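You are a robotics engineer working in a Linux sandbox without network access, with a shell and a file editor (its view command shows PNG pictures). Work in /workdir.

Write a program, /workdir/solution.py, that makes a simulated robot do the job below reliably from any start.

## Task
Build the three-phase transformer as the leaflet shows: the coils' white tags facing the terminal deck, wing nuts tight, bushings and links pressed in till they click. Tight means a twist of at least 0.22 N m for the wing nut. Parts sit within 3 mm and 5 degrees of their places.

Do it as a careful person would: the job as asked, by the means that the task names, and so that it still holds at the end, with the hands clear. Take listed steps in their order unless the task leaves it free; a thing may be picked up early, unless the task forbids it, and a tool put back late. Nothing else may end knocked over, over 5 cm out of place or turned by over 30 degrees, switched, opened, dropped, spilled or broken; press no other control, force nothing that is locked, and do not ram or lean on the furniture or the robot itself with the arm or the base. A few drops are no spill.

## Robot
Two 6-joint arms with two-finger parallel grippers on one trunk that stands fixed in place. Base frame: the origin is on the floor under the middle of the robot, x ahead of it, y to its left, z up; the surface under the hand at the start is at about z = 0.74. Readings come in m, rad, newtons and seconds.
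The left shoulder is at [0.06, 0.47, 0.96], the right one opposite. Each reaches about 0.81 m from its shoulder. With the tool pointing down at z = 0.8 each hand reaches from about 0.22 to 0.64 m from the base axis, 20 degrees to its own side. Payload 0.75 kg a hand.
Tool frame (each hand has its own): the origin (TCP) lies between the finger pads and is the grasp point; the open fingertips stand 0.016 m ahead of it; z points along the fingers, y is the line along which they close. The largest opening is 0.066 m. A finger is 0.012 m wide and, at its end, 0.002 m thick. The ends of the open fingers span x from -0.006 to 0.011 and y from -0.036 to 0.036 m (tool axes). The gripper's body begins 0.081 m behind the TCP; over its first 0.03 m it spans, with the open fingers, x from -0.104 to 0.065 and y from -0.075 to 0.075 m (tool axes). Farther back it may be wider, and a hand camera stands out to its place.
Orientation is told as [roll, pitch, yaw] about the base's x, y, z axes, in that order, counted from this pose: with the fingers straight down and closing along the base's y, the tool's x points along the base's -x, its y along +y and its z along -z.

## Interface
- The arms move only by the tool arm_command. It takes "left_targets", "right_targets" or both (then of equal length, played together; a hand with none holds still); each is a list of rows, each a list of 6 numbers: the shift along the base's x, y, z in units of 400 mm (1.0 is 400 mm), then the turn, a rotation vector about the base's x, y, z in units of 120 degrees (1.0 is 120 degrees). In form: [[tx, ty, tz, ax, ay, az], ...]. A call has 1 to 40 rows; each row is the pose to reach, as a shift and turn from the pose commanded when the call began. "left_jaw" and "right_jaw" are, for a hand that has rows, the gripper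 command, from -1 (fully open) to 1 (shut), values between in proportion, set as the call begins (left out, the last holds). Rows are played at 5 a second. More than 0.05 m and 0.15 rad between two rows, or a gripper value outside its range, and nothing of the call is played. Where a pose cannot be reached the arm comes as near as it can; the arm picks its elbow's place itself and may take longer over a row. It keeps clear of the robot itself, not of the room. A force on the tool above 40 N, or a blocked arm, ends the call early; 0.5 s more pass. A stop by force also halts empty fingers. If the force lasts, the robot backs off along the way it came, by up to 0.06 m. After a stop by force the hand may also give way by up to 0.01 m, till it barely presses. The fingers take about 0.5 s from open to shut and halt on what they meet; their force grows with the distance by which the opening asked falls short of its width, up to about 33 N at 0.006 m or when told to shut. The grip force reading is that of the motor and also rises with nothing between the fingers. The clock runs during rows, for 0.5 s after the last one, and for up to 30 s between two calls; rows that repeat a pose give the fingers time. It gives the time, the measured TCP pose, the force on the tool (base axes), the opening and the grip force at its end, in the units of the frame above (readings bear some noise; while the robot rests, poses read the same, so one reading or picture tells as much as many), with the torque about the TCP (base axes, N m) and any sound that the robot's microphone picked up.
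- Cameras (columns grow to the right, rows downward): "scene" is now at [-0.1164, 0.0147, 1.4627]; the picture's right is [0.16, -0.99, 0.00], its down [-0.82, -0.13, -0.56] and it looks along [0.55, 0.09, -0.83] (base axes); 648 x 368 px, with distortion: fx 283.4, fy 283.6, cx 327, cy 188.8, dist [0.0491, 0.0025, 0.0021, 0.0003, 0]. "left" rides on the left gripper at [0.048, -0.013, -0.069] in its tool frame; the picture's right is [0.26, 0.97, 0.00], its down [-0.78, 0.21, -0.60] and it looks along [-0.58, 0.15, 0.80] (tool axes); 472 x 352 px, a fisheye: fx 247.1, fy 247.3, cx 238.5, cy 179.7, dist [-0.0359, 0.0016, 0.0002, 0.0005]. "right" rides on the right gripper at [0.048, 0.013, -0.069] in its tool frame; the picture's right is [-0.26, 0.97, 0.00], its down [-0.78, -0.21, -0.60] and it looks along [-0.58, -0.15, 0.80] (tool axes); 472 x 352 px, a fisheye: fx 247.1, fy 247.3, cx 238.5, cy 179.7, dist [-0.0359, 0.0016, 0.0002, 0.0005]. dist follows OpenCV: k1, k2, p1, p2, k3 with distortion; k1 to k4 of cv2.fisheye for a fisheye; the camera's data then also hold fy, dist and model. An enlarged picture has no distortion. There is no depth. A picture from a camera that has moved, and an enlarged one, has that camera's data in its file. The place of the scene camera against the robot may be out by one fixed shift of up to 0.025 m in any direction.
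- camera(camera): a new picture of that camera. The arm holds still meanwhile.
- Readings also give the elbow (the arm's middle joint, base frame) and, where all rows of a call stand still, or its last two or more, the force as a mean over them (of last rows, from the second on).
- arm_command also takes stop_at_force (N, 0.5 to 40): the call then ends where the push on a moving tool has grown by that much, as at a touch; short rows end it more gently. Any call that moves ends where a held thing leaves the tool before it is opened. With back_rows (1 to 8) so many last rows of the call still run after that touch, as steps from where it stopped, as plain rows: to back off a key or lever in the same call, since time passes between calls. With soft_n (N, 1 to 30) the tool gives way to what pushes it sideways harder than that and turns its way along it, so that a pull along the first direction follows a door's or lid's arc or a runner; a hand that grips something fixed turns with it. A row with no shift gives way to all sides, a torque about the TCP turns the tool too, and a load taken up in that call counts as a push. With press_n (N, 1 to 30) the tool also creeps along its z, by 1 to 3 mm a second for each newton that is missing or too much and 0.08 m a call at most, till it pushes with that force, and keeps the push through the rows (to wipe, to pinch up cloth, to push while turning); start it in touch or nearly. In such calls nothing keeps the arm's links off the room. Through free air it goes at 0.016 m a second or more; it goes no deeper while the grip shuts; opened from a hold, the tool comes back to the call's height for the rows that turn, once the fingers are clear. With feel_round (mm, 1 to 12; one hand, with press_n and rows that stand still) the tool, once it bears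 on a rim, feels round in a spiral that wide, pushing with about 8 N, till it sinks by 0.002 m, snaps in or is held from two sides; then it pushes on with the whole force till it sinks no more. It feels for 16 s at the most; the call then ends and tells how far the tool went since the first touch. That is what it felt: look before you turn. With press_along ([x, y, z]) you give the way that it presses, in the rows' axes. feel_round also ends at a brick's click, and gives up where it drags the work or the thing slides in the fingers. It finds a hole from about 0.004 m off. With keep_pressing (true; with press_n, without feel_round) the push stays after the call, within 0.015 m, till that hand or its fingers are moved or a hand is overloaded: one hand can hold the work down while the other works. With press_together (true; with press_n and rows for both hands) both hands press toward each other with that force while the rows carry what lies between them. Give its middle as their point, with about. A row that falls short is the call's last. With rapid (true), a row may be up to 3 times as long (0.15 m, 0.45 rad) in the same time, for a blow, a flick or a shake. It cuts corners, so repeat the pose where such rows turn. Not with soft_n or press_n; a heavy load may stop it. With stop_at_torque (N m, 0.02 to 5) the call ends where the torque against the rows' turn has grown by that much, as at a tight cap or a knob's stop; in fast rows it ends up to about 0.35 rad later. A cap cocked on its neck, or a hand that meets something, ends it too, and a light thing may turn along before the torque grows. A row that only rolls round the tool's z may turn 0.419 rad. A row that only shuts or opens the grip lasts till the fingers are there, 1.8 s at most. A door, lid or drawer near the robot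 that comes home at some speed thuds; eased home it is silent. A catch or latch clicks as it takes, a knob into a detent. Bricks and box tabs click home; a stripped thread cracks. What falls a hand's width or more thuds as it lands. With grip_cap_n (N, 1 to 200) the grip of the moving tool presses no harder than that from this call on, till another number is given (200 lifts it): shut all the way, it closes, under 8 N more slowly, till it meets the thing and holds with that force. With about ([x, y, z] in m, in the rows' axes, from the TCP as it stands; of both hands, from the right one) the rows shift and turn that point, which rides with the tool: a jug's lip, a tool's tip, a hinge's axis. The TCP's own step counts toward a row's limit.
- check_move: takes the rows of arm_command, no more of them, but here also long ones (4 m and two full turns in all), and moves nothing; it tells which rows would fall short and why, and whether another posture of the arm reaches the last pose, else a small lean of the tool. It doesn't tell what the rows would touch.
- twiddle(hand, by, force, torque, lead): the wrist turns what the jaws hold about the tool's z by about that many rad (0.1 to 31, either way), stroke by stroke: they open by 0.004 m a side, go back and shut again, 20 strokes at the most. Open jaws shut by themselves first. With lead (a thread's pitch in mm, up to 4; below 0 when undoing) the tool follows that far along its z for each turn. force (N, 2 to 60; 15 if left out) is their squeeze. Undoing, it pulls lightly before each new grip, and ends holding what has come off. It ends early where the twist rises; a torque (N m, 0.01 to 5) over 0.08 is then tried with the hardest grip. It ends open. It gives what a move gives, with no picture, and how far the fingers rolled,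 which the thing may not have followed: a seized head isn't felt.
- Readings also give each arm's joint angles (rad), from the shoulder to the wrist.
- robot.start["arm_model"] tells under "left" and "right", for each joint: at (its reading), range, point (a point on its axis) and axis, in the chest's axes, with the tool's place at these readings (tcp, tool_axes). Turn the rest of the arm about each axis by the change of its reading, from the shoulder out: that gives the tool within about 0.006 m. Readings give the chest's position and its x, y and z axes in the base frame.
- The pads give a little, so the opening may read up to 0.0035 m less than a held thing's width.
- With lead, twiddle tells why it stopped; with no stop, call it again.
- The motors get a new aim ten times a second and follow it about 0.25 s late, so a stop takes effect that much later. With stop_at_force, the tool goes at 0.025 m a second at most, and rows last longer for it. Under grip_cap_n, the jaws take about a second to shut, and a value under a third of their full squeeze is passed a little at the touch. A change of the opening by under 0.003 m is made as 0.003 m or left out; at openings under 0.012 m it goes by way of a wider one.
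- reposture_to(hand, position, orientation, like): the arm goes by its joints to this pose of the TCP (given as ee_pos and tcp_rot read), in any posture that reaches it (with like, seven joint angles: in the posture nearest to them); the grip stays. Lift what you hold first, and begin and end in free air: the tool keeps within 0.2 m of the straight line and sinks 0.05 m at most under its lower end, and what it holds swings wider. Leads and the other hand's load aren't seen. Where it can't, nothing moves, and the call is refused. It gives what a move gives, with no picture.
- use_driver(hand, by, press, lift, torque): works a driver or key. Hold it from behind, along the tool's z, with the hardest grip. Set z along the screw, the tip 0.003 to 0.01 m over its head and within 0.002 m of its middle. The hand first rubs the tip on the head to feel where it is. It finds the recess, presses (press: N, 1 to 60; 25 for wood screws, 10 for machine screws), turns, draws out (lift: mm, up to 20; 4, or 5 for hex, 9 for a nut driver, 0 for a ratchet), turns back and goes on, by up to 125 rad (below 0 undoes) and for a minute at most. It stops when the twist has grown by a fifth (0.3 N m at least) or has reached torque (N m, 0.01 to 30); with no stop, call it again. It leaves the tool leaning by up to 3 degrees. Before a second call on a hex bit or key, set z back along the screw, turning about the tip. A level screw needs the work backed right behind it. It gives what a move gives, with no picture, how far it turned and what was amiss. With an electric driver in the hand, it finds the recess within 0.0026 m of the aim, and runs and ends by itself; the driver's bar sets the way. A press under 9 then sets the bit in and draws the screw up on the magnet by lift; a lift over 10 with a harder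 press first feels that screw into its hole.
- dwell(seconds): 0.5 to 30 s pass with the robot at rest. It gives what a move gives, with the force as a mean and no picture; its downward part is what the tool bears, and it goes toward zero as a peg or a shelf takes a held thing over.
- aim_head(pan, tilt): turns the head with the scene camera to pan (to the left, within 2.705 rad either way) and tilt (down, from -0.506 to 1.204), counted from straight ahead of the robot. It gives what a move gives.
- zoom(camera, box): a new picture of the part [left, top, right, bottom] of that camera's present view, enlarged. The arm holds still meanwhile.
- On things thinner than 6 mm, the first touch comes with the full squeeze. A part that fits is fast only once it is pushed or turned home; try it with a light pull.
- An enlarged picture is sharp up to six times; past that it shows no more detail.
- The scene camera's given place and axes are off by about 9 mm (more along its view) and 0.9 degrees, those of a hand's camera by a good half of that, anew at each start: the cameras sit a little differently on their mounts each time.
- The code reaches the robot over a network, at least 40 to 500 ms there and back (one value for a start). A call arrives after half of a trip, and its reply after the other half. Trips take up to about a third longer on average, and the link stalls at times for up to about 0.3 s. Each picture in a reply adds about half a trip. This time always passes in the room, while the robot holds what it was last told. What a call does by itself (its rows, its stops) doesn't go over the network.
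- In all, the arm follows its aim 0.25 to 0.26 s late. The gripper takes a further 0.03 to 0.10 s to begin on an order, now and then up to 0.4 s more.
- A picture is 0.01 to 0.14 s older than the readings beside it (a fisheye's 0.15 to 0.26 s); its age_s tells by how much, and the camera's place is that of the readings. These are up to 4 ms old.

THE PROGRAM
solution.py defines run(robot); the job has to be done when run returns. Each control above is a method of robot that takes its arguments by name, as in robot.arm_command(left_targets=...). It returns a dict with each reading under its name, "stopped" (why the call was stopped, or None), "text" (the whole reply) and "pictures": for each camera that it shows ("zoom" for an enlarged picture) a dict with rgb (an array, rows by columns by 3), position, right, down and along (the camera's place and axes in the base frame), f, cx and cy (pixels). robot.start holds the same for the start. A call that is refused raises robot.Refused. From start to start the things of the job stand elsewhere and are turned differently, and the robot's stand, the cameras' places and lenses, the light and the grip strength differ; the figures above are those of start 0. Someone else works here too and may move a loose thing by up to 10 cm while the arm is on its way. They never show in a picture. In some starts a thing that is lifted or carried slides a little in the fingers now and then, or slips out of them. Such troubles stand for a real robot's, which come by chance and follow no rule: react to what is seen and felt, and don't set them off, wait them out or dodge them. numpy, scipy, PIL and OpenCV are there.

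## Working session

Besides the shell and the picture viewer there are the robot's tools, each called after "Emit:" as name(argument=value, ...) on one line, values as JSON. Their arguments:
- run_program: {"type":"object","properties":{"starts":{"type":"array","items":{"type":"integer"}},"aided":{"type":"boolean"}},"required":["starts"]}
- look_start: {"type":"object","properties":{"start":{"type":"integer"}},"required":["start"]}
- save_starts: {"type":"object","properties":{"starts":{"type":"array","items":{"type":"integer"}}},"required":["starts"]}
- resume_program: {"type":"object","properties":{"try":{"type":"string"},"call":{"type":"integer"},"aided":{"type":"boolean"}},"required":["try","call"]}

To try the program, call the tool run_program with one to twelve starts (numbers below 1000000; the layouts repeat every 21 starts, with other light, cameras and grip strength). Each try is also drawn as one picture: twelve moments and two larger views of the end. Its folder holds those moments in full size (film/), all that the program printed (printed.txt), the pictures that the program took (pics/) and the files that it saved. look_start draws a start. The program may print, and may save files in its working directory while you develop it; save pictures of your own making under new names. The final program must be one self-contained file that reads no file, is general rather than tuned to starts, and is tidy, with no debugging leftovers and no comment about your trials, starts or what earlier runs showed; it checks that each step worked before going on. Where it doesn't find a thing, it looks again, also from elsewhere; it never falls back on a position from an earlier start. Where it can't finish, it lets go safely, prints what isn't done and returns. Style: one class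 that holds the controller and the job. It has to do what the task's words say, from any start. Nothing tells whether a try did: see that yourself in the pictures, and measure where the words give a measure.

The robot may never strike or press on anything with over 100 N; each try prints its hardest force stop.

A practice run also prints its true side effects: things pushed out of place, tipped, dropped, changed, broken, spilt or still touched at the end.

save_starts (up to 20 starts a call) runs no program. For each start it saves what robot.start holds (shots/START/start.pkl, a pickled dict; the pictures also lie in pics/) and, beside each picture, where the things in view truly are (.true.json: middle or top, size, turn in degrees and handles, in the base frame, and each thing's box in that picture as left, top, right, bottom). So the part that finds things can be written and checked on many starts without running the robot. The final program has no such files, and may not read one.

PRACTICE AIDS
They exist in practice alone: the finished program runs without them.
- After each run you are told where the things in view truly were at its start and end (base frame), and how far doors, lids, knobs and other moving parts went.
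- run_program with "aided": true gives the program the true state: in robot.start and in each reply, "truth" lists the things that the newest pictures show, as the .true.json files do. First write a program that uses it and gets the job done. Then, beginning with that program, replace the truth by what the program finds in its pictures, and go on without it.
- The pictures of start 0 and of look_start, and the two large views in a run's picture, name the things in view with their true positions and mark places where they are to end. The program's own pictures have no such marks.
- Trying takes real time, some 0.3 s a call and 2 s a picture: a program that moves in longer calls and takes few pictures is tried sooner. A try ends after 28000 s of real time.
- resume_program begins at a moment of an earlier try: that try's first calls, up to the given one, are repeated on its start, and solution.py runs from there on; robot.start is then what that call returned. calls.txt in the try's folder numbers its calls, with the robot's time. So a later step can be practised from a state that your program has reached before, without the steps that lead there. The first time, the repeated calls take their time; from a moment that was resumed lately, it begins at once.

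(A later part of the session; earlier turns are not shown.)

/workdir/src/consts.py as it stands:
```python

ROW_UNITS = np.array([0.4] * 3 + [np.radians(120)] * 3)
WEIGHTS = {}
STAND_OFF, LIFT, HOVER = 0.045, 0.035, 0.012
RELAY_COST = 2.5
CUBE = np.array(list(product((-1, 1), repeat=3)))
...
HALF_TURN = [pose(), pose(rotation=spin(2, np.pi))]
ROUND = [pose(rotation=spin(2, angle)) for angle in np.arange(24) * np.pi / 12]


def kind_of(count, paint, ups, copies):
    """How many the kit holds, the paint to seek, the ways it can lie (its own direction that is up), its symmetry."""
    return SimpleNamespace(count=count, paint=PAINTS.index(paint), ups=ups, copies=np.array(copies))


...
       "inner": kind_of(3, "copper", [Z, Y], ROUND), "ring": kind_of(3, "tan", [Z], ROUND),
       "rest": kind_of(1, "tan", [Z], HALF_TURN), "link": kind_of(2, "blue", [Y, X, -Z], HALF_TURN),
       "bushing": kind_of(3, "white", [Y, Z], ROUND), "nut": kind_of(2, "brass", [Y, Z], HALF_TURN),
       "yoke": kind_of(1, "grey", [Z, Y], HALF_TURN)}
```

```bash
cd /workdir && wc -l src/*.py tools/*.py exp/*.py && cat build.sh
```

```text
    22 src/consts.py
   280 src/control.py
   150 src/finding.py
    54 src/grips.py
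   202 src/handling.py
    10 src/head.py
   123 src/kin.py
   115 src/models.py
   151 src/shapes.py
    71 src/survey.py
   188 src/vision.py
    39 tools/ba0.py
    93 tools/dev.py
    25 tools/err1.py
     7 tools/err2.py
    23 tools/err3.py
    23 tools/err3b.py
    17 tools/err4.py
    26 tools/fd1.py
    22 tools/fd2.py
    16 tools/fd3.py
    13 tools/fd4.py
     8 tools/fd5.py
    26 tools/fit1.py
    13 tools/fit2.py
    20 tools/fit3.py
    38 tools/fit4.py
    23 tools/fit5.py
    24 tools/fr1.py
    35 tools/fr2.py
    18 tools/fr3.py
    11 tools/fr4.py
    25 tools/fr5.py
    12 tools/fr6.py
    24 tools/fr7.py
    28 tools/lib.py
    33 tools/mini.py
    12 tools/mont.py
    14 tools/off.py
    16 tools/pl1.py
    73 tools/pm.py
    10 tools/sm.py
     8 tools/sv.py
     7 tools/tg1.py
    16 tools/vw.py
    15 tools/zm.py
    36 exp/e1.py
    16 exp/e2.py
    22 exp/e3.py
  2253 total
#!/bin/bash
# build.sh [experiment file]  -> solution.py (dev build if an experiment is given)
cd /workdir
P=""; for f in head kin shapes vision models consts grips finding control survey handling job; do [ -f src/$f.py ] && P="$P src/$f.py"; done
python - $1 $P <<'F'
import sys
a=sys.argv[1:]; exp=a.pop(0) if not a[0].startswith('src/') else None
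out=''
for f in a:
    t=open(f).read().strip('\n')
    out+=('' if not out else '\n\n' if t.startswith('    ') or f.endswith(('kin.py','consts.py')) else '\n\n\n')+t
out+='\n'+(open('tools/dev.py').read()+'\n\n'+open(exp).read() if exp else '\n\ndef run(robot):\n    TransformerBuilder(robot).build()\n')
compile(out,'solution.py','exec'); open('solution.py','w').write(out)
F
```

```bash
cd /workdir && cat src/head.py src/kin.py src/shapes.py src/consts.py
```

```text
from functools import cache
from itertools import product
from types import SimpleNamespace

import cv2
import numpy as np
from scipy.optimize import least_squares
from scipy.spatial import ConvexHull
from scipy.spatial.transform import Rotation

# ---------------------------------------------------------------- frames

X, Y, Z = np.eye(3)
DOWN = np.diag([-1.0, 1.0, -1.0])


def turn(vector):
    return Rotation.from_rotvec(vector).as_matrix()


def turn_of(matrix):
    return Rotation.from_matrix(matrix[:3, :3]).as_rotvec()


def spin(axis, angle):
    c, s = np.cos(angle), np.sin(angle)
    i, j = (axis + 1) % 3, (axis + 2) % 3
    m = np.zeros(np.shape(angle) + (3, 3))
    m[..., axis, axis], m[..., i, i], m[..., i, j], m[..., j, i], m[..., j, j] = 1, c, -s, s, c
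    return m


def pose(position=(0, 0, 0), rotation=None):
    m = np.eye(4)
    m[:3, 3] = position
    if rotation is not None:
        m[:3, :3] = rotation
    return m


def inverse(m):
    return pose(-m[:3, :3].T @ m[:3, 3], m[:3, :3].T)


def apply(m, points):
    return np.asarray(points) @ m[:3, :3].T + m[:3, 3]


def unit(v):
    return v / np.maximum(np.linalg.norm(v, axis=-1, keepdims=True), 1e-12)


def wrap(angle):
    return (angle + np.pi) % (2 * np.pi) - np.pi


def aimed(yaw, tilt):
    """Tool axes for fingers that lean by tilt from straight down toward the heading yaw."""
    return spin(2, yaw) @ spin(1, -tilt) @ DOWN


# ---------------------------------------------------------------- arms

SIDE = {"left": -1.0, "right": 1.0}
SHOULDER = {"left": np.array([0.06, 0.47, 0.96]), "right": np.array([0.06, -0.47, 0.96])}
UPPER, ELBOW_SET, FOREARM, HAND = 0.30585, 0.19595, 0.3, 0.1997
LOW = np.array([-3.054, -1.815, 0.035, -3.054, -1.833, -3.054])
HIGH = np.array([3.054, 1.222, 3.107, 3.054, 2.199, 3.054])
STIFFNESS = np.array([43.0, 265.0, 227.0, 78.0, 37.0, 10.4])
PLAY = np.array([1.0, 3.9, 0.6, 2.5, 2.5, 3.5]) * 1e-3
RUB = np.array([0.0, 0.5, 0.7, 0.0, 0.0, 0.0])


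def chain(hand, q):
    """Tool pose, and a point and the direction of each joint's axis."""
    s, start = SIDE[hand], SHOULDER[hand]
    r1 = spin(2, s * q[0])
    elbow = start + r1 @ spin(1, q[1] + ELBOW_SET) @ Z * UPPER
    r3 = r1 @ spin(1, q[1] + q[2])
    wrist = elbow + r3[:, 2] * FOREARM
    r4 = r3 @ spin(2, s * q[3])
    r6 = r4 @ spin(1, q[4]) @ spin(2, s * q[5])
    points = np.array([start, start, elbow, wrist, wrist, wrist])
    axes = np.array([s * Z, r1[:, 1], r1[:, 1], s * r3[:, 2], r4[:, 1], s * r6[:, 2]])
    return pose(wrist + r6[:, 2] * HAND, r6), points, axes


def solve_arm(hand, tools):
    """Joint angles for one tool pose or many, with the elbow up and the wrist bent forward."""
    s = SIDE[hand]
    v = tools[..., :3, 3] - tools[..., :3, 2] * HAND - SHOULDER[hand]
    far = np.linalg.norm(v, axis=-1)
    bend = np.arccos(np.clip((far ** 2 - UPPER ** 2 - FOREARM ** 2) / (2 * UPPER * FOREARM), -1, 1))
    heading = np.arctan2(v[..., 1], v[..., 0])
    lean = np.arccos(v[..., 2] / far) - np.arctan2(FOREARM * np.sin(bend), UPPER + FOREARM * np.cos(bend))
    m = np.swapaxes(spin(2, heading) @ spin(1, lean + bend), -1, -2) @ tools[..., :3, :3]
    return np.stack([s * heading, lean - ELBOW_SET, bend + ELBOW_SET, s * np.arctan2(m[..., 1, 2], m[..., 0, 2]),
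                     np.arccos(np.clip(m[..., 2, 2], -1, 1)), s * np.arctan2(m[..., 2, 1], -m[..., 2, 0])], -1)


def jacobian(hand, q, point=None):
    tool, points, axes = chain(hand, q)
    return np.vstack([np.cross(axes, (tool[:3, 3] if point is None else point) - points).T, axes.T])


def droop(hand, q, load=0.0):
    """How far the weight of the arm and its load bends each soft joint, and the play that friction leaves it."""
    tool, points, axes = chain(hand, q)
    weights = [(points[2], 2, 14.0), (points[3] + 0.08 * tool[:3, 2], 6, 5.0), (tool[:3, 3], 6, load)]
    bent = sum((np.cross(at - points, -weight * Z) * axes).sum(1) * (np.arange(6) < bearers)
               for at, bearers, weight in weights) / STIFFNESS
    return bent, PLAY + RUB * np.abs(bent)


def awkwardness(hand, tools, slack=0.0):
    """A cost for each tool pose; infinite out of reach and too near a joint's limit or a singular posture."""
    q = solve_arm(hand, tools)
    bend, wrist, room = q[..., 2] - ELBOW_SET, q[..., 4], np.minimum(q - LOW, HIGH - q).min(-1)
    cost = 3 * np.maximum(0.6 - bend, 0) + 2 * np.maximum(0.5 - wrist, 0) + 2 * np.maximum(0.4 - room, 0)
    return np.where(np.minimum(np.minimum(bend, wrist) - 0.1, room) < 0.15 - slack, np.inf, cost + 0.1 * q[..., 3] ** 2)


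def between(first, last, share):
    """The pose that share of the way from first to last."""
    return pose(first[:3, 3] + share * (last - first)[:3, 3],
                turn(share * turn_of(last[:3, :3] @ first[:3, :3].T)) @ first[:3, :3])


def joint_steps(hand, first, last, stride=0.028, swing=0.11):
    """Joint angles on the straight way between two postures, so close that the tool makes short steps."""
    rates = [jacobian(hand, first + share * (last - first)) @ (last - first) for share in (0, 0.25, 0.5, 0.75, 1)]
    count = int(max(max(np.linalg.norm(r[:3]) / stride, np.linalg.norm(r[3:]) / swing) for r in rates)) + 1
    return [first + (last - first) * (i + 1) / count for i in range(count)]
# ---------------------------------------------------------------- shapes
# A shape holds convex solids (for sight lines and clearances) and points along its edges,
# each with the two faces that meet there (for matching pictures). Sizes are given in mm.

MM = 0.001
PAINTS = ["grey", "steel", "white", "brown", "maroon", "blue", "brass", "tan", "copper", "yellow", "green", "red",
          "dark", "table"]


def edge_rows(a, b, normals, into, paints, sharp, step):
    """Rows of point, tangent, two normals, the way into the first face, two paints and sharpness."""
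    a, b = np.atleast_2d(a), np.atleast_2d(b)
    count = max(1, int(round(np.linalg.norm(b[0] - a[0]) / step)))
    rest = np.column_stack([unit(b - a), np.atleast_2d(normals[0]), np.atleast_2d(normals[1]), np.atleast_2d(into),
                            np.tile([PAINTS.index(paints[0]), PAINTS.index(paints[1]), sharp], (len(a), 1))])
    return np.vstack([np.column_stack([(a + (b - a) * (i + 0.5) / count) * MM, rest]) for i in range(count)])


def hull(corners, paint, step=3.0, sharp=False, seen=True):
    corners = np.asarray(corners, float)
    outer = ConvexHull(corners)
    rows = [np.zeros((0, 18))]
    for i, (face, beside) in enumerate(zip(outer.simplices, outer.neighbors) if seen else ()):
        for k, j in enumerate(beside):
            first, second = outer.equations[i, :3], outer.equations[j, :3]
            if j > i and first @ second < 0.9995:
                a, b = corners[np.delete(face, k)]
                into = np.cross(first, unit(b - a))
                into *= np.sign(into @ (corners[face[k]] - a))
                rows.append(edge_rows(a, b, (first, second), into, (paint, paint), sharp and first @ second < 0.5, step))
    return SimpleNamespace(edges=np.vstack(rows), solids=[corners[outer.vertices] * MM])


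def box(xs, ys, zs, paint, bevel=0.0, **options):
    low, high = np.array([xs, ys, zs], float).T
    signs = np.array(list(product((-1, 1), repeat=3)))
    corners = [(low + high) / 2 + signs * ((high - low) / 2 - bevel * (1 - axis)) for axis in np.eye(3)]
    return hull(np.unique(np.vstack(corners), axis=0), paint, **options)


def lathe(profile, at=(0, 0), step=3.0, solids=(), creases=()):
    """A turned shape. The profile lists (radius, height, paint of the face that follows), outside going up.

    Solids are (bore, [(radius, height), ...]) for each convex stretch.
    """
    sides = 48 if max(p[0] for p in profile) > 8 else 24
    angle = np.arange(sides) * 2 * np.pi / sides
    half = np.pi / sides
    centre = np.array([*at, 0.0])

    def around(radial, axial, phase):
        return np.column_stack([radial * np.cos(angle + phase), radial * np.sin(angle + phase), np.full(sides, axial)])

    rz = np.array([p[:2] for p in profile], float)
    ways = unit(np.diff(rz, axis=0))
    rows = []
    for i, (dr, dz) in enumerate(ways):
        paint = profile[i][2]
        if abs(dz) > 0.2:
            rows.append(edge_rows(around(*rz[i], 0) + centre, around(*rz[i + 1], 0) + centre,
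                                  (around(dz, -dr, half), around(dz, -dr, -half)), around(1, 0, np.pi / 2),
                                  (paint, paint), False, step))
        if i:
            (pr, pz), before = ways[i - 1], profile[i - 1][2]
            marked = before != paint or i in creases
            if marked or pr * dz - pz * dr > 0.01:
                ring, along = around(*rz[i], half) + centre, around(0.01, 0, half + np.pi / 2)
                every = max(1, int(step / (2 * half * rz[i, 0])))
                rows.append(edge_rows(ring - along, ring + along, (around(dz, -dr, half), around(pz, -pr, half)),
                                      around(dr, dz, half), (paint, before), marked, step)[::every])
    blocks = []
    for bore, outline in solids:
        rings = np.array([around(r, z, 0)[::sides // 12] + centre for r, z in outline])
        if bore:
            inner = np.array([around(bore * 1.04, z, 0)[::sides // 12] + centre for z in (outline[0][1], outline[-1][1])])
            both = np.concatenate([rings, inner])
            blocks += [both[:, [k - 1, k]].reshape(-1, 3) * MM for k in range(12)]
        else:
            blocks.append(rings.reshape(-1, 3) * MM)
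    return SimpleNamespace(edges=np.vstack(rows), solids=blocks)


def rod(radius, zs, paint, at=(0, 0), bevel=0.0, step=3.0):
    top = [(radius, zs[1] - bevel), (radius - bevel, zs[1])] if bevel else [(radius, zs[1])]
    outline = [(radius, zs[0])] + top
    return lathe([(r, z, paint) for r, z in [(0, zs[0])] + outline + [(0, zs[1])]], at, step, [(0, outline)])


def shape(*pieces):
    solids = [s for p in pieces for s in p.solids]
    planes = [np.unique(ConvexHull(s).equations.round(7), axis=0) for s in solids]
    most = max(map(len, planes))
    middles = np.array([(s.min(0) + s.max(0)) / 2 for s in solids])
    corners = np.vstack(solids)
    return SimpleNamespace(
        edges=np.vstack([p.edges for p in pieces]), solids=solids, corners=corners, middles=middles,
        planes=np.array([np.vstack([p] + [p[:1]] * (most - len(p))) for p in planes]),
        radii=np.array([np.linalg.norm(s - m, axis=1).max() for s, m in zip(solids, middles)]),
        halves=np.array([np.ptp(s, axis=0) / 2 for s in solids]),
        middle=(corners.min(0) + corners.max(0)) / 2, reach=np.linalg.norm(np.ptp(corners, axis=0)) / 2)


def hidden(eye, points, body, where, grow):
    """Which points lie behind the body, grown by that much, as seen from the eye."""
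    back = inverse(where)
    eye, points = apply(back, eye), apply(back, points)
    rays = points - eye
    length = np.linalg.norm(rays, axis=1)
    to_middle = body.middles - eye
    ahead = np.clip(rays @ to_middle.T / length[:, None], 0, length[:, None])
    off = (to_middle ** 2).sum(1) - 2 * ahead * (rays @ to_middle.T) / length[:, None] + ahead ** 2
    ray, solid = np.nonzero(off < (body.radii + max(grow, 0)) ** 2)
    planes = body.planes[solid]
    height = planes[:, :, :3] @ eye + planes[:, :, 3] - grow
    rate = np.einsum("nkc,nc->nk", planes[:, :, :3], rays[ray])
    cross = -height / np.where(np.abs(rate) < 1e-12, 1e-12, rate)
    enter = np.where(rate < -1e-12, cross, 0).max(1, initial=0)
    leave = np.where(rate >= -1e-12, cross, 1).min(1, initial=1)
    result = np.zeros(len(points), bool)
    result[ray[(enter < leave) & (enter < 1 - (0.0006 + 3 * max(grow, 0)) / length[ray])]] = True
    return result


def skin(solids, spacing):
    """Points about that far apart all over the solids' faces."""
    points = []
    for solid in solids:
        for corners in solid[ConvexHull(solid).simplices]:
            count = int(np.linalg.norm(corners - np.roll(corners, 1, 0), axis=1).max() / spacing * 2) + 1
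            shares = np.array([(i, j, count - i - j) for i in range(count + 1) for j in range(count + 1 - i)])
            points.append(shares @ corners / count)
    points = np.vstack(list(solids) + points)
    first = np.unique(np.floor(points / spacing).astype(int), axis=0, return_index=True)[1]
    return points[np.union1d(first, np.arange(sum(map(len, solids))))]


def clearance(points, margins, things, limit=0.012):
    """The least room, up to limit, between points with their margins and these placed shapes."""
    least, low, high = limit, points.min(0), points.max(0)
    for body, where, *_ in things:
        middle, span = apply(where, body.middle), body.reach + limit + margins.max()
        if np.linalg.norm(middle - np.clip(middle, low, high)) > span:
            continue
        close = ((points - middle) ** 2).sum(1) < span ** 2
        local, spare = apply(inverse(where), points[close]), margins[close]
        boxed = np.abs(local[:, None] - body.middles) - body.halves < (limit + spare)[:, None, None]
        point, solid = np.nonzero(boxed.all(2))
        planes = body.planes[solid]
        gaps = (np.einsum("nkc,nc->nk", planes[:, :, :3], local[point]) + planes[:, :, 3]).max(1) - spare[point]
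        least = gaps.min(initial=least)
    return least

ROW_UNITS = np.array([0.4] * 3 + [np.radians(120)] * 3)
WEIGHTS = {}
STAND_OFF, LIFT, HOVER = 0.045, 0.035, 0.012
RELAY_COST = 2.5
CUBE = np.array(list(product((-1, 1), repeat=3)))
COILS = ("green", "yellow", "red")
TURNED = COILS + ("ring", "inner", "bushing")
HALF_TURN = [pose(), pose(rotation=spin(2, np.pi))]
ROUND = [pose(rotation=spin(2, angle)) for angle in np.arange(24) * np.pi / 12]


def kind_of(count, paint, ups, copies):
    """How many the kit holds, the paint to seek, the ways it can lie (its own direction that is up), its symmetry."""
    return SimpleNamespace(count=count, paint=PAINTS.index(paint), ups=ups, copies=np.array(copies))


KIT = {**{paint: kind_of(1, paint, [Z, Y, -Z], [pose()]) for paint in COILS},
       "inner": kind_of(3, "copper", [Z, Y], ROUND), "ring": kind_of(3, "tan", [Z], ROUND),
       "rest": kind_of(1, "tan", [Z], HALF_TURN), "link": kind_of(2, "blue", [Y, X, -Z], HALF_TURN),
       "bushing": kind_of(3, "white", [Y, Z], ROUND), "nut": kind_of(2, "brass", [Y, Z], HALF_TURN),
       "yoke": kind_of(1, "grey", [Z, Y], HALF_TURN)}
```

```bash
cd /workdir && cat src/vision.py src/models.py src/grips.py
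```

```text
# ---------------------------------------------------------------- matching shapes to pictures

TABLE_COLOUR = np.array([0.72, 0.88, 1.10])
# For each paint: its tint, how far that scatters, and the share of it that gloss may leave.
TINTS = {"grey": (-0.01, -0.09, 0.1, 0.3), "steel": (0.0, -0.04, 0.12, 0.3), "white": (0.02, 0.02, 0.1, 0.0),
         "brown": (0.37, 0.3, 0.12, 0.55), "maroon": (0.63, 0.31, 0.15, 0.55), "blue": (-0.26, -0.57, 0.09, 0.8),
         "brass": (0.21, 0.5, 0.12, 0.55), "tan": (0.15, 0.33, 0.09, 0.6), "copper": (0.48, 0.5, 0.12, 0.55),
         "yellow": (0.2, 0.66, 0.12, 0.55), "green": (-0.64, 0.06, 0.14, 0.55), "red": (0.71, 0.31, 0.13, 0.55),
         "dark": (0.04, 0.02, 0.14, 0.55), "table": (-0.13, -0.25, 0.05, 0.75)}
TINT_TABLE = np.array([TINTS[p] for p in PAINTS], np.float32)


def tint(rgb):
    top = rgb.max(-1) + 0.04
    return np.stack([(rgb[..., 0] - rgb[..., 1]) / top, ((rgb[..., 0] + rgb[..., 1]) / 2 - rgb[..., 2]) / top], -1)


def likeness(tints, paint):
    """How well tints fit a paint, from 0 to 1."""
    wanted, spread = TINT_TABLE[paint, :2], TINT_TABLE[paint, 2]
    share = np.clip((tints * wanted).sum(-1) / ((wanted ** 2).sum(-1) + 1e-6), TINT_TABLE[paint, 3], 1.25)
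    return np.exp(-0.5 * ((tints - share[..., None] * wanted) ** 2).sum(-1) / spread ** 2)


def camera_pose(picture):
    left, _, right = np.linalg.svd(np.array([picture["right"], picture["down"], picture["along"]]).T)
    return pose(picture["position"], left @ right)


def frame_box(lens, where, points):
    """The box round these points in the whole picture of a camera with this lens and pose."""
    local = apply(inverse(where), points)
    local[:, 2] = np.maximum(local[:, 2], 0.2 * np.linalg.norm(local, axis=1))
    matrix = np.array([[lens["f"], 0, lens["cx"]], [0, lens["fy"], lens["cy"]], [0, 0, 1]])
    mapping = cv2.fisheye.projectPoints if lens["model"] == "fisheye" else cv2.projectPoints
    pixels = mapping(local[None], np.zeros(3), np.zeros(3), matrix, np.array(lens["dist"], float))[0].reshape(-1, 2)
    size = np.array(lens["rgb"].shape[1::-1])
    return np.r_[np.clip(pixels.min(0), 0, size - 40), np.clip(pixels.max(0), 40, size)]


def table_gains(rgb):
    """Colour gains that give the table its usual colour."""
    pixels = rgb.reshape(-1, 3) + 1.0
    red, green, blue = pixels.T
    table = pixels[(blue > red * 1.1) & (blue < red * 2.1) & (green > red * 1.02) & (green < blue)]
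    if len(table) < 500:
        return np.ones(3)
    gains = TABLE_COLOUR / np.median(table / table.mean(1, keepdims=True), 0)
    return gains / gains.mean()


def make_view(picture, where, gains):
    rgb = (picture["rgb"] / 255.0 * gains).astype(np.float32)
    return SimpleNamespace(rgb=rgb, where=where, f=picture["f"], centre=np.array([picture["cx"], picture["cy"]]) - 0.5,
                           size=np.array(rgb.shape[1::-1]), blurred={})


def smoothed(view, sigma):
    if sigma not in view.blurred:
        view.blurred[sigma] = cv2.GaussianBlur(view.rgb, (0, 0), sigma)
    return view.blurred[sigma]


def project(view, points):
    local = apply(inverse(view.where), points)
    depth = np.maximum(local[..., 2:], 1e-3)
    return local[..., :2] / depth * view.f + view.centre, depth[..., 0]


def sample(image, pixels):
    return cv2.remap(image, np.ascontiguousarray(pixels, np.float32), None, cv2.INTER_LINEAR,
                     borderMode=cv2.BORDER_REPLICATE)


def outline(view, body, where, others=(), most=500):
    """The body's edge points that this view shows, with their normals in the picture, pointing off the paint."""
    rows, eye = body.edges, apply(inverse(where), view.where[:3, 3])
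    sight = unit(eye - rows[:, :3])
    first, second = (sight * rows[:, 6:9]).sum(1), (sight * rows[:, 9:12]).sum(1)
    crease = (rows[:, 17] > 0) & (np.minimum(first, second) > 0.08)
    index = np.nonzero(((first > 0) != (second > 0)) | crease)[0]
    points = apply(where, rows[index, :3])
    pixels, depth = project(view, points)
    inside = (depth > 0.015) & (pixels > 3).all(1) & (pixels < view.size - 4).all(1)
    index, points = index[inside], points[inside]
    for blocker, place, grow in [(body, where, -0.0002)] + list(others):
        free = ~hidden(view.where[:3, 3], points, blocker, place, grow)
        index, points = index[free], points[free]
    if len(index) > most:
        index = index[np.linspace(0, len(index) - 1, most).astype(int)]
    rows, crease, front = rows[index], crease[index], first[index] > 0
    pixels, _ = project(view, apply(where, rows[:, :3]))
    along = unit(project(view, apply(where, rows[:, :3] + 1e-4 * rows[:, 3:6]))[0] - pixels)
    normals = np.column_stack([along[:, 1], -along[:, 0]])
    away = np.where(crease[:, None], -rows[:, 12:15], rows[:, 6:9] + rows[:, 9:12])
    normals *= np.sign(((project(view, apply(where, rows[:, :3] + 1e-4 * away))[0] - pixels) * normals).sum(1))[:, None]
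    return SimpleNamespace(index=index, points=rows[:, :3], pixels=pixels, normals=normals, crease=crease,
                           paint=np.where(front, rows[:, 15], rows[:, 16]).astype(int))


def edge_strength(inner, outer, paint, crease):
    contrast = np.linalg.norm(inner - outer, axis=-1) / (inner.max(-1) + outer.max(-1) + 0.15)
    own = likeness(tint(inner), paint)
    other = np.where(crease, 1, 1 - 0.6 * likeness(tint(outer), paint))
    return contrast / (contrast + 0.12) * (0.1 + 0.9 * own) * other


def find_edges(view, seen, reach):
    """For each outline point: how far along its normal the best edge lies, and how clear that is."""
    steps = np.arange(-reach - 3, reach + 4)
    along = np.column_stack([-seen.normals[:, 1], seen.normals[:, 0]])
    line = seen.pixels[:, None] + steps[:, None] * seen.normals[:, None]
    colours = sum(sample(smoothed(view, 0.7), line + k * along[:, None]) for k in (-1.0, 0.0, 1.0)) / 3
    slope = np.linalg.norm(colours[:, 2:] - colours[:, :-2], axis=2)[:, 1:-1]
    before, here, after = slope[:, :-2], slope[:, 1:-1], slope[:, 2:]
    strength = edge_strength(colours[:, 1:-5], colours[:, 5:-1], seen.paint[:, None], seen.crease[:, None])
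    strength = strength * ((here >= before) & (here > after))
    shift = steps[3:-3] + 0.5 * (before - after) / np.minimum(before - 2 * here + after, -1e-6)
    best = np.argmax(strength * np.exp(-0.5 * (steps[3:-3] / (0.6 * reach)) ** 2), axis=1)
    row = np.arange(len(best))
    return np.where(strength[row, best] > 0, shift[row, best], reach), strength[row, best]


def nudged(where, step, pivot):
    """The pose shifted by step[:3] and turned by step[3:] about the pivot."""
    rotation = turn(step[3:])
    return pose(pivot + step[:3] + rotation @ (where[:3, 3] - pivot), rotation @ where[:3, :3])


def offset(where, origin, pivot):
    """The step that nudges origin to where."""
    return np.r_[apply(where @ inverse(origin), pivot) - pivot, turn_of(where[:3, :3] @ origin[:3, :3].T)]


def belief(shift, angle, axes=np.eye(3)):
    """Information matrix of a pose known to so many mm and degrees along and about these axes."""
    weights = np.r_[np.broadcast_to(np.multiply(shift, MM), 3), np.broadcast_to(np.radians(angle), 3)] ** -2.0
    both = np.kron(np.eye(2), axes)
    return both @ np.diag(weights) @ both.T


def refine(views, body, start, expected, prior, others=(), reaches=(8, 6, 4, 3, 3)):
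    """Fit the body's pose to the edges in the views; prior tells how firmly the expected pose is held."""
    where, pivot = start, apply(expected, body.middle)
    result = SimpleNamespace(where=start, score=0.0, count=0, support=0.0, information=prior)
    for reach in reaches:
        slopes, misses, strengths = [], [], []
        for view in views:
            seen = outline(view, body, where, others)
            if len(seen.index) == 0:
                continue
            miss, strength = find_edges(view, seen, reach)
            points = apply(where, seen.points)
            depth = project(view, points)[1]
            across = np.column_stack([seen.normals * view.f, -(seen.normals * (seen.pixels - view.centre)).sum(1)])
            push = across @ view.where[:3, :3].T / depth[:, None]
            slopes.append(np.column_stack([push, np.cross(points - pivot, push)]))
            misses.append(miss)
            strengths.append(strength)
        if sum(map(len, misses)) < 8:
            return result
        slope, miss, strength = np.vstack(slopes), np.concatenate(misses), np.concatenate(strengths)
        strayed, step = offset(where, expected, pivot), np.zeros(6)
        for scale in (0.7 * reach, 0.4 * reach, 0.25 * reach):
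            weight = np.minimum(strength / 0.4, 1) ** 2 / (1 + ((miss - slope @ step) / scale) ** 2) ** 2 * 0.5
            information = slope.T @ (slope * weight[:, None]) + prior
            step = np.linalg.solve(information, slope.T @ (weight * miss) - prior @ strayed)
        where = nudged(where, step, pivot)
        agree = np.minimum(strength / 0.4, 1) * np.exp(-0.5 * ((miss - slope @ step) / 1.2) ** 2)
        result = SimpleNamespace(where=where, score=agree.mean(), count=len(agree), support=agree.sum(),
                                 information=information)
    return result


def slide(view, body, where, radius, others=(), cells=7):
    """Shift the body across the line of sight, by up to radius, to where its outline fits best."""
    seen = outline(view, body, where, others, most=150)
    if len(seen.index) < 8:
        return where, 0.0
    depth = np.median(project(view, apply(where, seen.points))[1])
    cell = max(1.0, round(radius * view.f / depth / cells))
    grid = np.array(list(product(np.arange(-cells, cells + 1) * cell, repeat=2)))
    image = smoothed(view, min(0.5 * cell + 0.3, 3.3))
    spots, side = seen.pixels[:, None] + grid, (0.6 * cell + 1) * seen.normals[:, None]
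    strength = edge_strength(sample(image, spots - side), sample(image, spots + side), seen.paint[:, None],
                             seen.crease[:, None]).mean(0)
    best = np.argmax(strength * (1 - 0.05 * (grid ** 2).sum(1) / (cells * cell) ** 2))
    return pose(view.where[:3, :2] @ grid[best] * depth / view.f) @ where, strength[best]
# ---------------------------------------------------------------- the kit and the gripper

TABLE = 0.74
PITCH = 68.0
LIMB_FOOT, LIMB_TOP, STUD_TOP = 34.0, 112.0, 142.5
DECK, PIN_X, PIN_TOP, SOCKET_X, SOCKET_TOP = 22.0, -64.2, 35.2, -98.2, 31.5


def base_shape():
    pieces = [box((-119, 35), (-119, 119), (0, 12.4), "grey", seen=False),
              box((-114.8, -44.4), (-97.5, 97.5), (12.4, DECK), "brown", step=4),
              box((-12.7, 12.7), (-82, 82), (12, LIMB_FOOT - 1), "grey", seen=False)]
    for s in (-1, 1):
        pieces += [box(sorted((s * 12.5, s * 21.4)), (-97.7, 97.7), (12.4, LIMB_FOOT), "maroon", step=4),
                   rod(3, (LIMB_TOP, STUD_TOP), "steel", (0, s * PITCH), 0.8, 2)]
        pieces += [rod(10.85, (DECK, SOCKET_TOP), "blue", (SOCKET_X, s * y), 1.5, 2.5) for y in (22, 46.1)]
    for y, paint in ((PITCH, "yellow"), (0, "green"), (-PITCH, "red")):
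        pieces += [rod(12.75, (LIMB_FOOT - 1, LIMB_TOP), "grey", (0, y), 1.5),
                   rod(2.5, (DECK, PIN_TOP), "brass", (PIN_X, y), 1.2, 2),
                   box((-104.9, -90.8), (y - 8, y + 8), (DECK, DECK + 0.3), paint, step=2.5)]
    return shape(*pieces)


def tube(bore, radius, height, paint, lead, bands=()):
    wall = [(radius - 0.7, 0), (radius, 0.7), (radius, height - 0.7), (radius - 0.7, height)]
    stripes = [(radius, z, p) for low, high in bands for z, p in ((low, "copper"), (high, paint))]
    mouth = [(bore, lead), (bore + lead, 0)]
    before, after = mouth + wall[:2], wall[2:] + [(bore + lead, height), (bore, height - lead)] + mouth
    return lathe([(r, z, paint) for r, z in before] + stripes + [(r, z, paint) for r, z in after],
                 solids=[(bore, wall)], step=2.5)


def outer_coil(paint):
    return shape(tube(20.5, 29, 56, paint, 2, [(4, 13.8), (42.2, 52)]),
                 box((22.4, 30.1), (-7.1, 7.1), (11.8, 56.4), "white", step=1.2))


def nut_shape():
    boss = [(7.2, 0), (8, 0.8), (8, 11.4), (7.2, 12.2)]
    wing = [(5, 1.6), (14, 5), (18, 11), (18, 19), (15, 22), (10, 21), (5, 9.9)]
    return shape(lathe([(r, z, "brass") for r, z in [(0, 0)] + boss + [(0, 12.2)]], solids=[(0, boss)], step=1.2),
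                 *[hull([(s * x, y, z) for x, z in wing for y in (-2, 2)], "brass", step=1.2) for s in (-1, 1)])


def bushing_shape():
    foot = [(10.7, 0), (11.7, 1), (11.7, 13), (10.7, 14)]
    sheds = [[(8, z - 2), (12.8, z - 0.3), (12.8, z + 0.3), (8, z + 3)] for z in (16, 25.7, 35.6)]
    profile = [(r, z, "brass") for r, z in [(0, 0)] + foot[:3]]
    profile += [(r, z, "white") for r, z in foot[3:] + sum(sheds, [])[1:] + [(8, 42.8)]]
    profile += [(r, z, "brass") for r, z in [(5.9, 42.8), (5.9, 46.9), (2.9, 46.9), (2.9, 53), (0, 53)]]
    stretches = [foot, [(8, 14), (8, 42.8)], [(5.9, 42.8), (5.9, 46.9)], [(2.9, 46.9), (2.9, 53)]] + sheds
    return shape(lathe(profile, solids=[(0, s) for s in stretches], step=1.5))


def link_shape():
    pin = [(1.1, -8.0), (1.9, -6.4), (1.9, 0)]
    return shape(box((-18, 18), (-7.1, 7.1), (0, 26.2), "blue", 1.0, step=2),
                 *[lathe([(r, z, "brass") for r, z in [(0, -8.3)] + pin], (x, 0), 0.8, [(0, pin)]) for x in (-12, 12)])


def yoke_shape():
    return shape(box((-81, 81), (-12, 12), (0, 21), "grey", sharp=True),
                 *[box((x - 6.5, x + 6.5), (-6.5, 6.5), (20.9, 21.1), "white", step=2) for x in (-PITCH, PITCH)])


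def rest_shape():
    return shape(box((-52, 52), (-23, 23), (0, 4.5), "tan"),
                 *[box((x - 9, x + 9), (-14, 14), (4.5, 22), "tan", step=6) for x in (-27, 27)])


def finger_pieces(opening):
    tip = [(-2.5, 0, 16), (7.5, 0, 16), (-2.5, 1.67, 16), (7.5, 1.67, 16)]
    waist = [(-15.2, 3.44, -20), (17.5, 3.44, -20), (-15.2, 18, -20), (14.4, 18, -20)]
    root = [(x, y, z) for x, z in ((-26, -50), (24, -40), (-26, -81), (22, -81)) for y in (7, 31)]
    pieces = []
    for s in (-1, 1):
        end, rest = (np.array(c) * [1, s, 1] + [0, s * opening / MM / 2, 0] for c in (tip + waist, waist + root))
        pieces += [hull(end, "dark", step=1.5), hull(rest, "dark", seen=False)]
        pieces[-2].edges = pieces[-2].edges[pieces[-2].edges[:, 2] > -0.019]
    return pieces


def palm_pieces(hand):
    side = SIDE[hand]
    blocks = [((-20, 26), (-75, 75), (-111, -81)), ((-22, 26), (-18, 18), (-150, -111)),
              ((-104, -58), (-22, 22), (-128, -84)), ((-60, -20), (-14, 14), (-140, -108)),
              ((26, 50), (side * 8 - 7, side * 8 + 7), (-98, -80)), ((45, 65), (side * 15 - 9, side * 15 + 9), (-90, -70)),
              ((-24, 24), (-30, 30), (-220, -150))]
    return [box(*b, "dark", seen=False) for b in blocks]


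@cache
def fingers_shape(millimetres):
    return shape(*finger_pieces(millimetres * MM))


@cache
def gripper_skin(hand, millimetres):
    """Points on the gripper at that opening, and the room that each should keep from other things."""
    pieces = finger_pieces(millimetres * MM)
    groups = [(pieces[::2], 0.003, 0.001), (pieces[1::2], 0.007, 0.003), (palm_pieces(hand), 0.011, 0.005)]
    points = [skin([s for p in group for s in p.solids], spacing) for group, spacing, _ in groups]
    return np.vstack(points), np.concatenate([np.full(len(p), g[2]) for p, g in zip(points, groups)])


BASE = base_shape()
SHAPES = {"ring": shape(tube(13.55, 28, 11, "tan", 0.9)),
          "inner": shape(tube(13.4, 19.5, 64, "white", 2.3, [(4.5, 59.5)])),
          "yellow": outer_coil("yellow"), "green": outer_coil("green"), "red": outer_coil("red"),
          "yoke": yoke_shape(), "nut": nut_shape(), "bushing": bushing_shape(), "link": link_shape(),
          "rest": rest_shape()}
PLATFORM = (shape(box((-300, 170), (-700, 700), (700, 840), "dark", seen=False)), pose())
LEAFLET = shape(hull([(x, y, z) for x, z in ((125, 0), (255, 280), (320, 280), (320, 0)) for y in (-220, 220)], "white",
                     seen=False))
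CLUTTER = shape(box((150, 800), (-700, 700), (700, 810), "dark", seen=False))
# ---------------------------------------------------------------- grips and seats

WIDEST = 0.066


def pinches(width, point, depth, yaws=(0,), cost=0.0):
    """Tool poses in a part's frame that close on it across the yaw, with the pads that deep over the point (mm)."""
    pad = pose(np.array([-2.5, 0, -depth]) * MM)
    return [(pose(np.array(point) * MM, aimed(yaw, tilt)) @ pad, width * MM, cost)
            for yaw in yaws for tilt in np.radians(np.arange(-175, 180, 10))]


@cache
def grips_of(kind):
    """The ways to hold a part that keep the rest of the gripper off it."""
    quarter, all_round = (np.pi / 2,), np.arange(24) * np.pi / 12
    found = {"ring": lambda: pinches(56, (0, 0, 9), 11),
             "inner": lambda: pinches(39, (0, 0, 54), 10) + pinches(39, (0, 0, 32), 9, cost=0.3),
             "yoke": lambda: pinches(24, (0, 0, 13), 9),
             "nut": lambda: pinches(36, (0, 0, 15), 12, quarter),
             "bushing": lambda: pinches(25.6, (0, 0, 27), 11),
             "link": lambda: pinches(36, (0, 0, 16), 13, quarter)}.get(
        kind, lambda: pinches(58, (0, 0, 47), 11, all_round))()
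    usable = []
    for tool, width, cost in found:
        points, margins = gripper_skin("right", int(min(width / MM + 8, 66)))
        if clearance(apply(tool, points), margins, [(SHAPES[kind], pose())]) > 0:
            usable.append((tool, width, cost))
    tools, widths, costs = map(np.array, zip(*usable))
    return SimpleNamespace(tools=tools, widths=widths, costs=costs)


@cache
def skin_of(kind):
    return skin(SHAPES[kind].solids, 0.008)


def seat(kind, x, y, z, entry, yaw=None, slides=(0,)):
    """A part's place on the base, the height of what it is threaded over, and how far it may be left to slide (mm)."""
    return SimpleNamespace(kind=kind, where=pose(np.array([x, y, z]) * MM, spin(2, yaw or 0.0)), rise=(entry - z) * MM,
                           mouth=(min(entry, LIMB_TOP if len(slides) > 1 else entry) - z) * MM,
                           copies=np.array(ROUND) if yaw is None else KIT[kind].copies, slides=np.array(slides) * MM)


def seats_in_order():
    limbs = [(0, LIMB_TOP), (PITCH, STUD_TOP), (-PITCH, STUD_TOP)]
    return ([seat("ring", 0, y, LIMB_FOOT, top, None, (0, 15, 30, 45, 60)) for y, top in limbs]
            + [seat("inner", 0, y, LIMB_FOOT + 11, top, None, (0, 15, 30, 45)) for y, top in limbs]
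            + [seat(kind, 0, y, LIMB_FOOT + 11, top, np.pi, (0, 12, 25, 40))
               for kind, (y, top) in zip(COILS, limbs)]
            + [seat("yoke", 0, 0, LIMB_TOP, STUD_TOP, np.pi / 2)]
            + [seat("nut", 0, y, LIMB_TOP + 21, STUD_TOP) for y in (PITCH, -PITCH)]
            + [seat("bushing", PIN_X, y, DECK, PIN_TOP) for y in (0, PITCH, -PITCH)]
            + [seat("link", SOCKET_X, y, SOCKET_TOP, SOCKET_TOP + 8.3, np.pi / 2) for y in (34, -34)])
```

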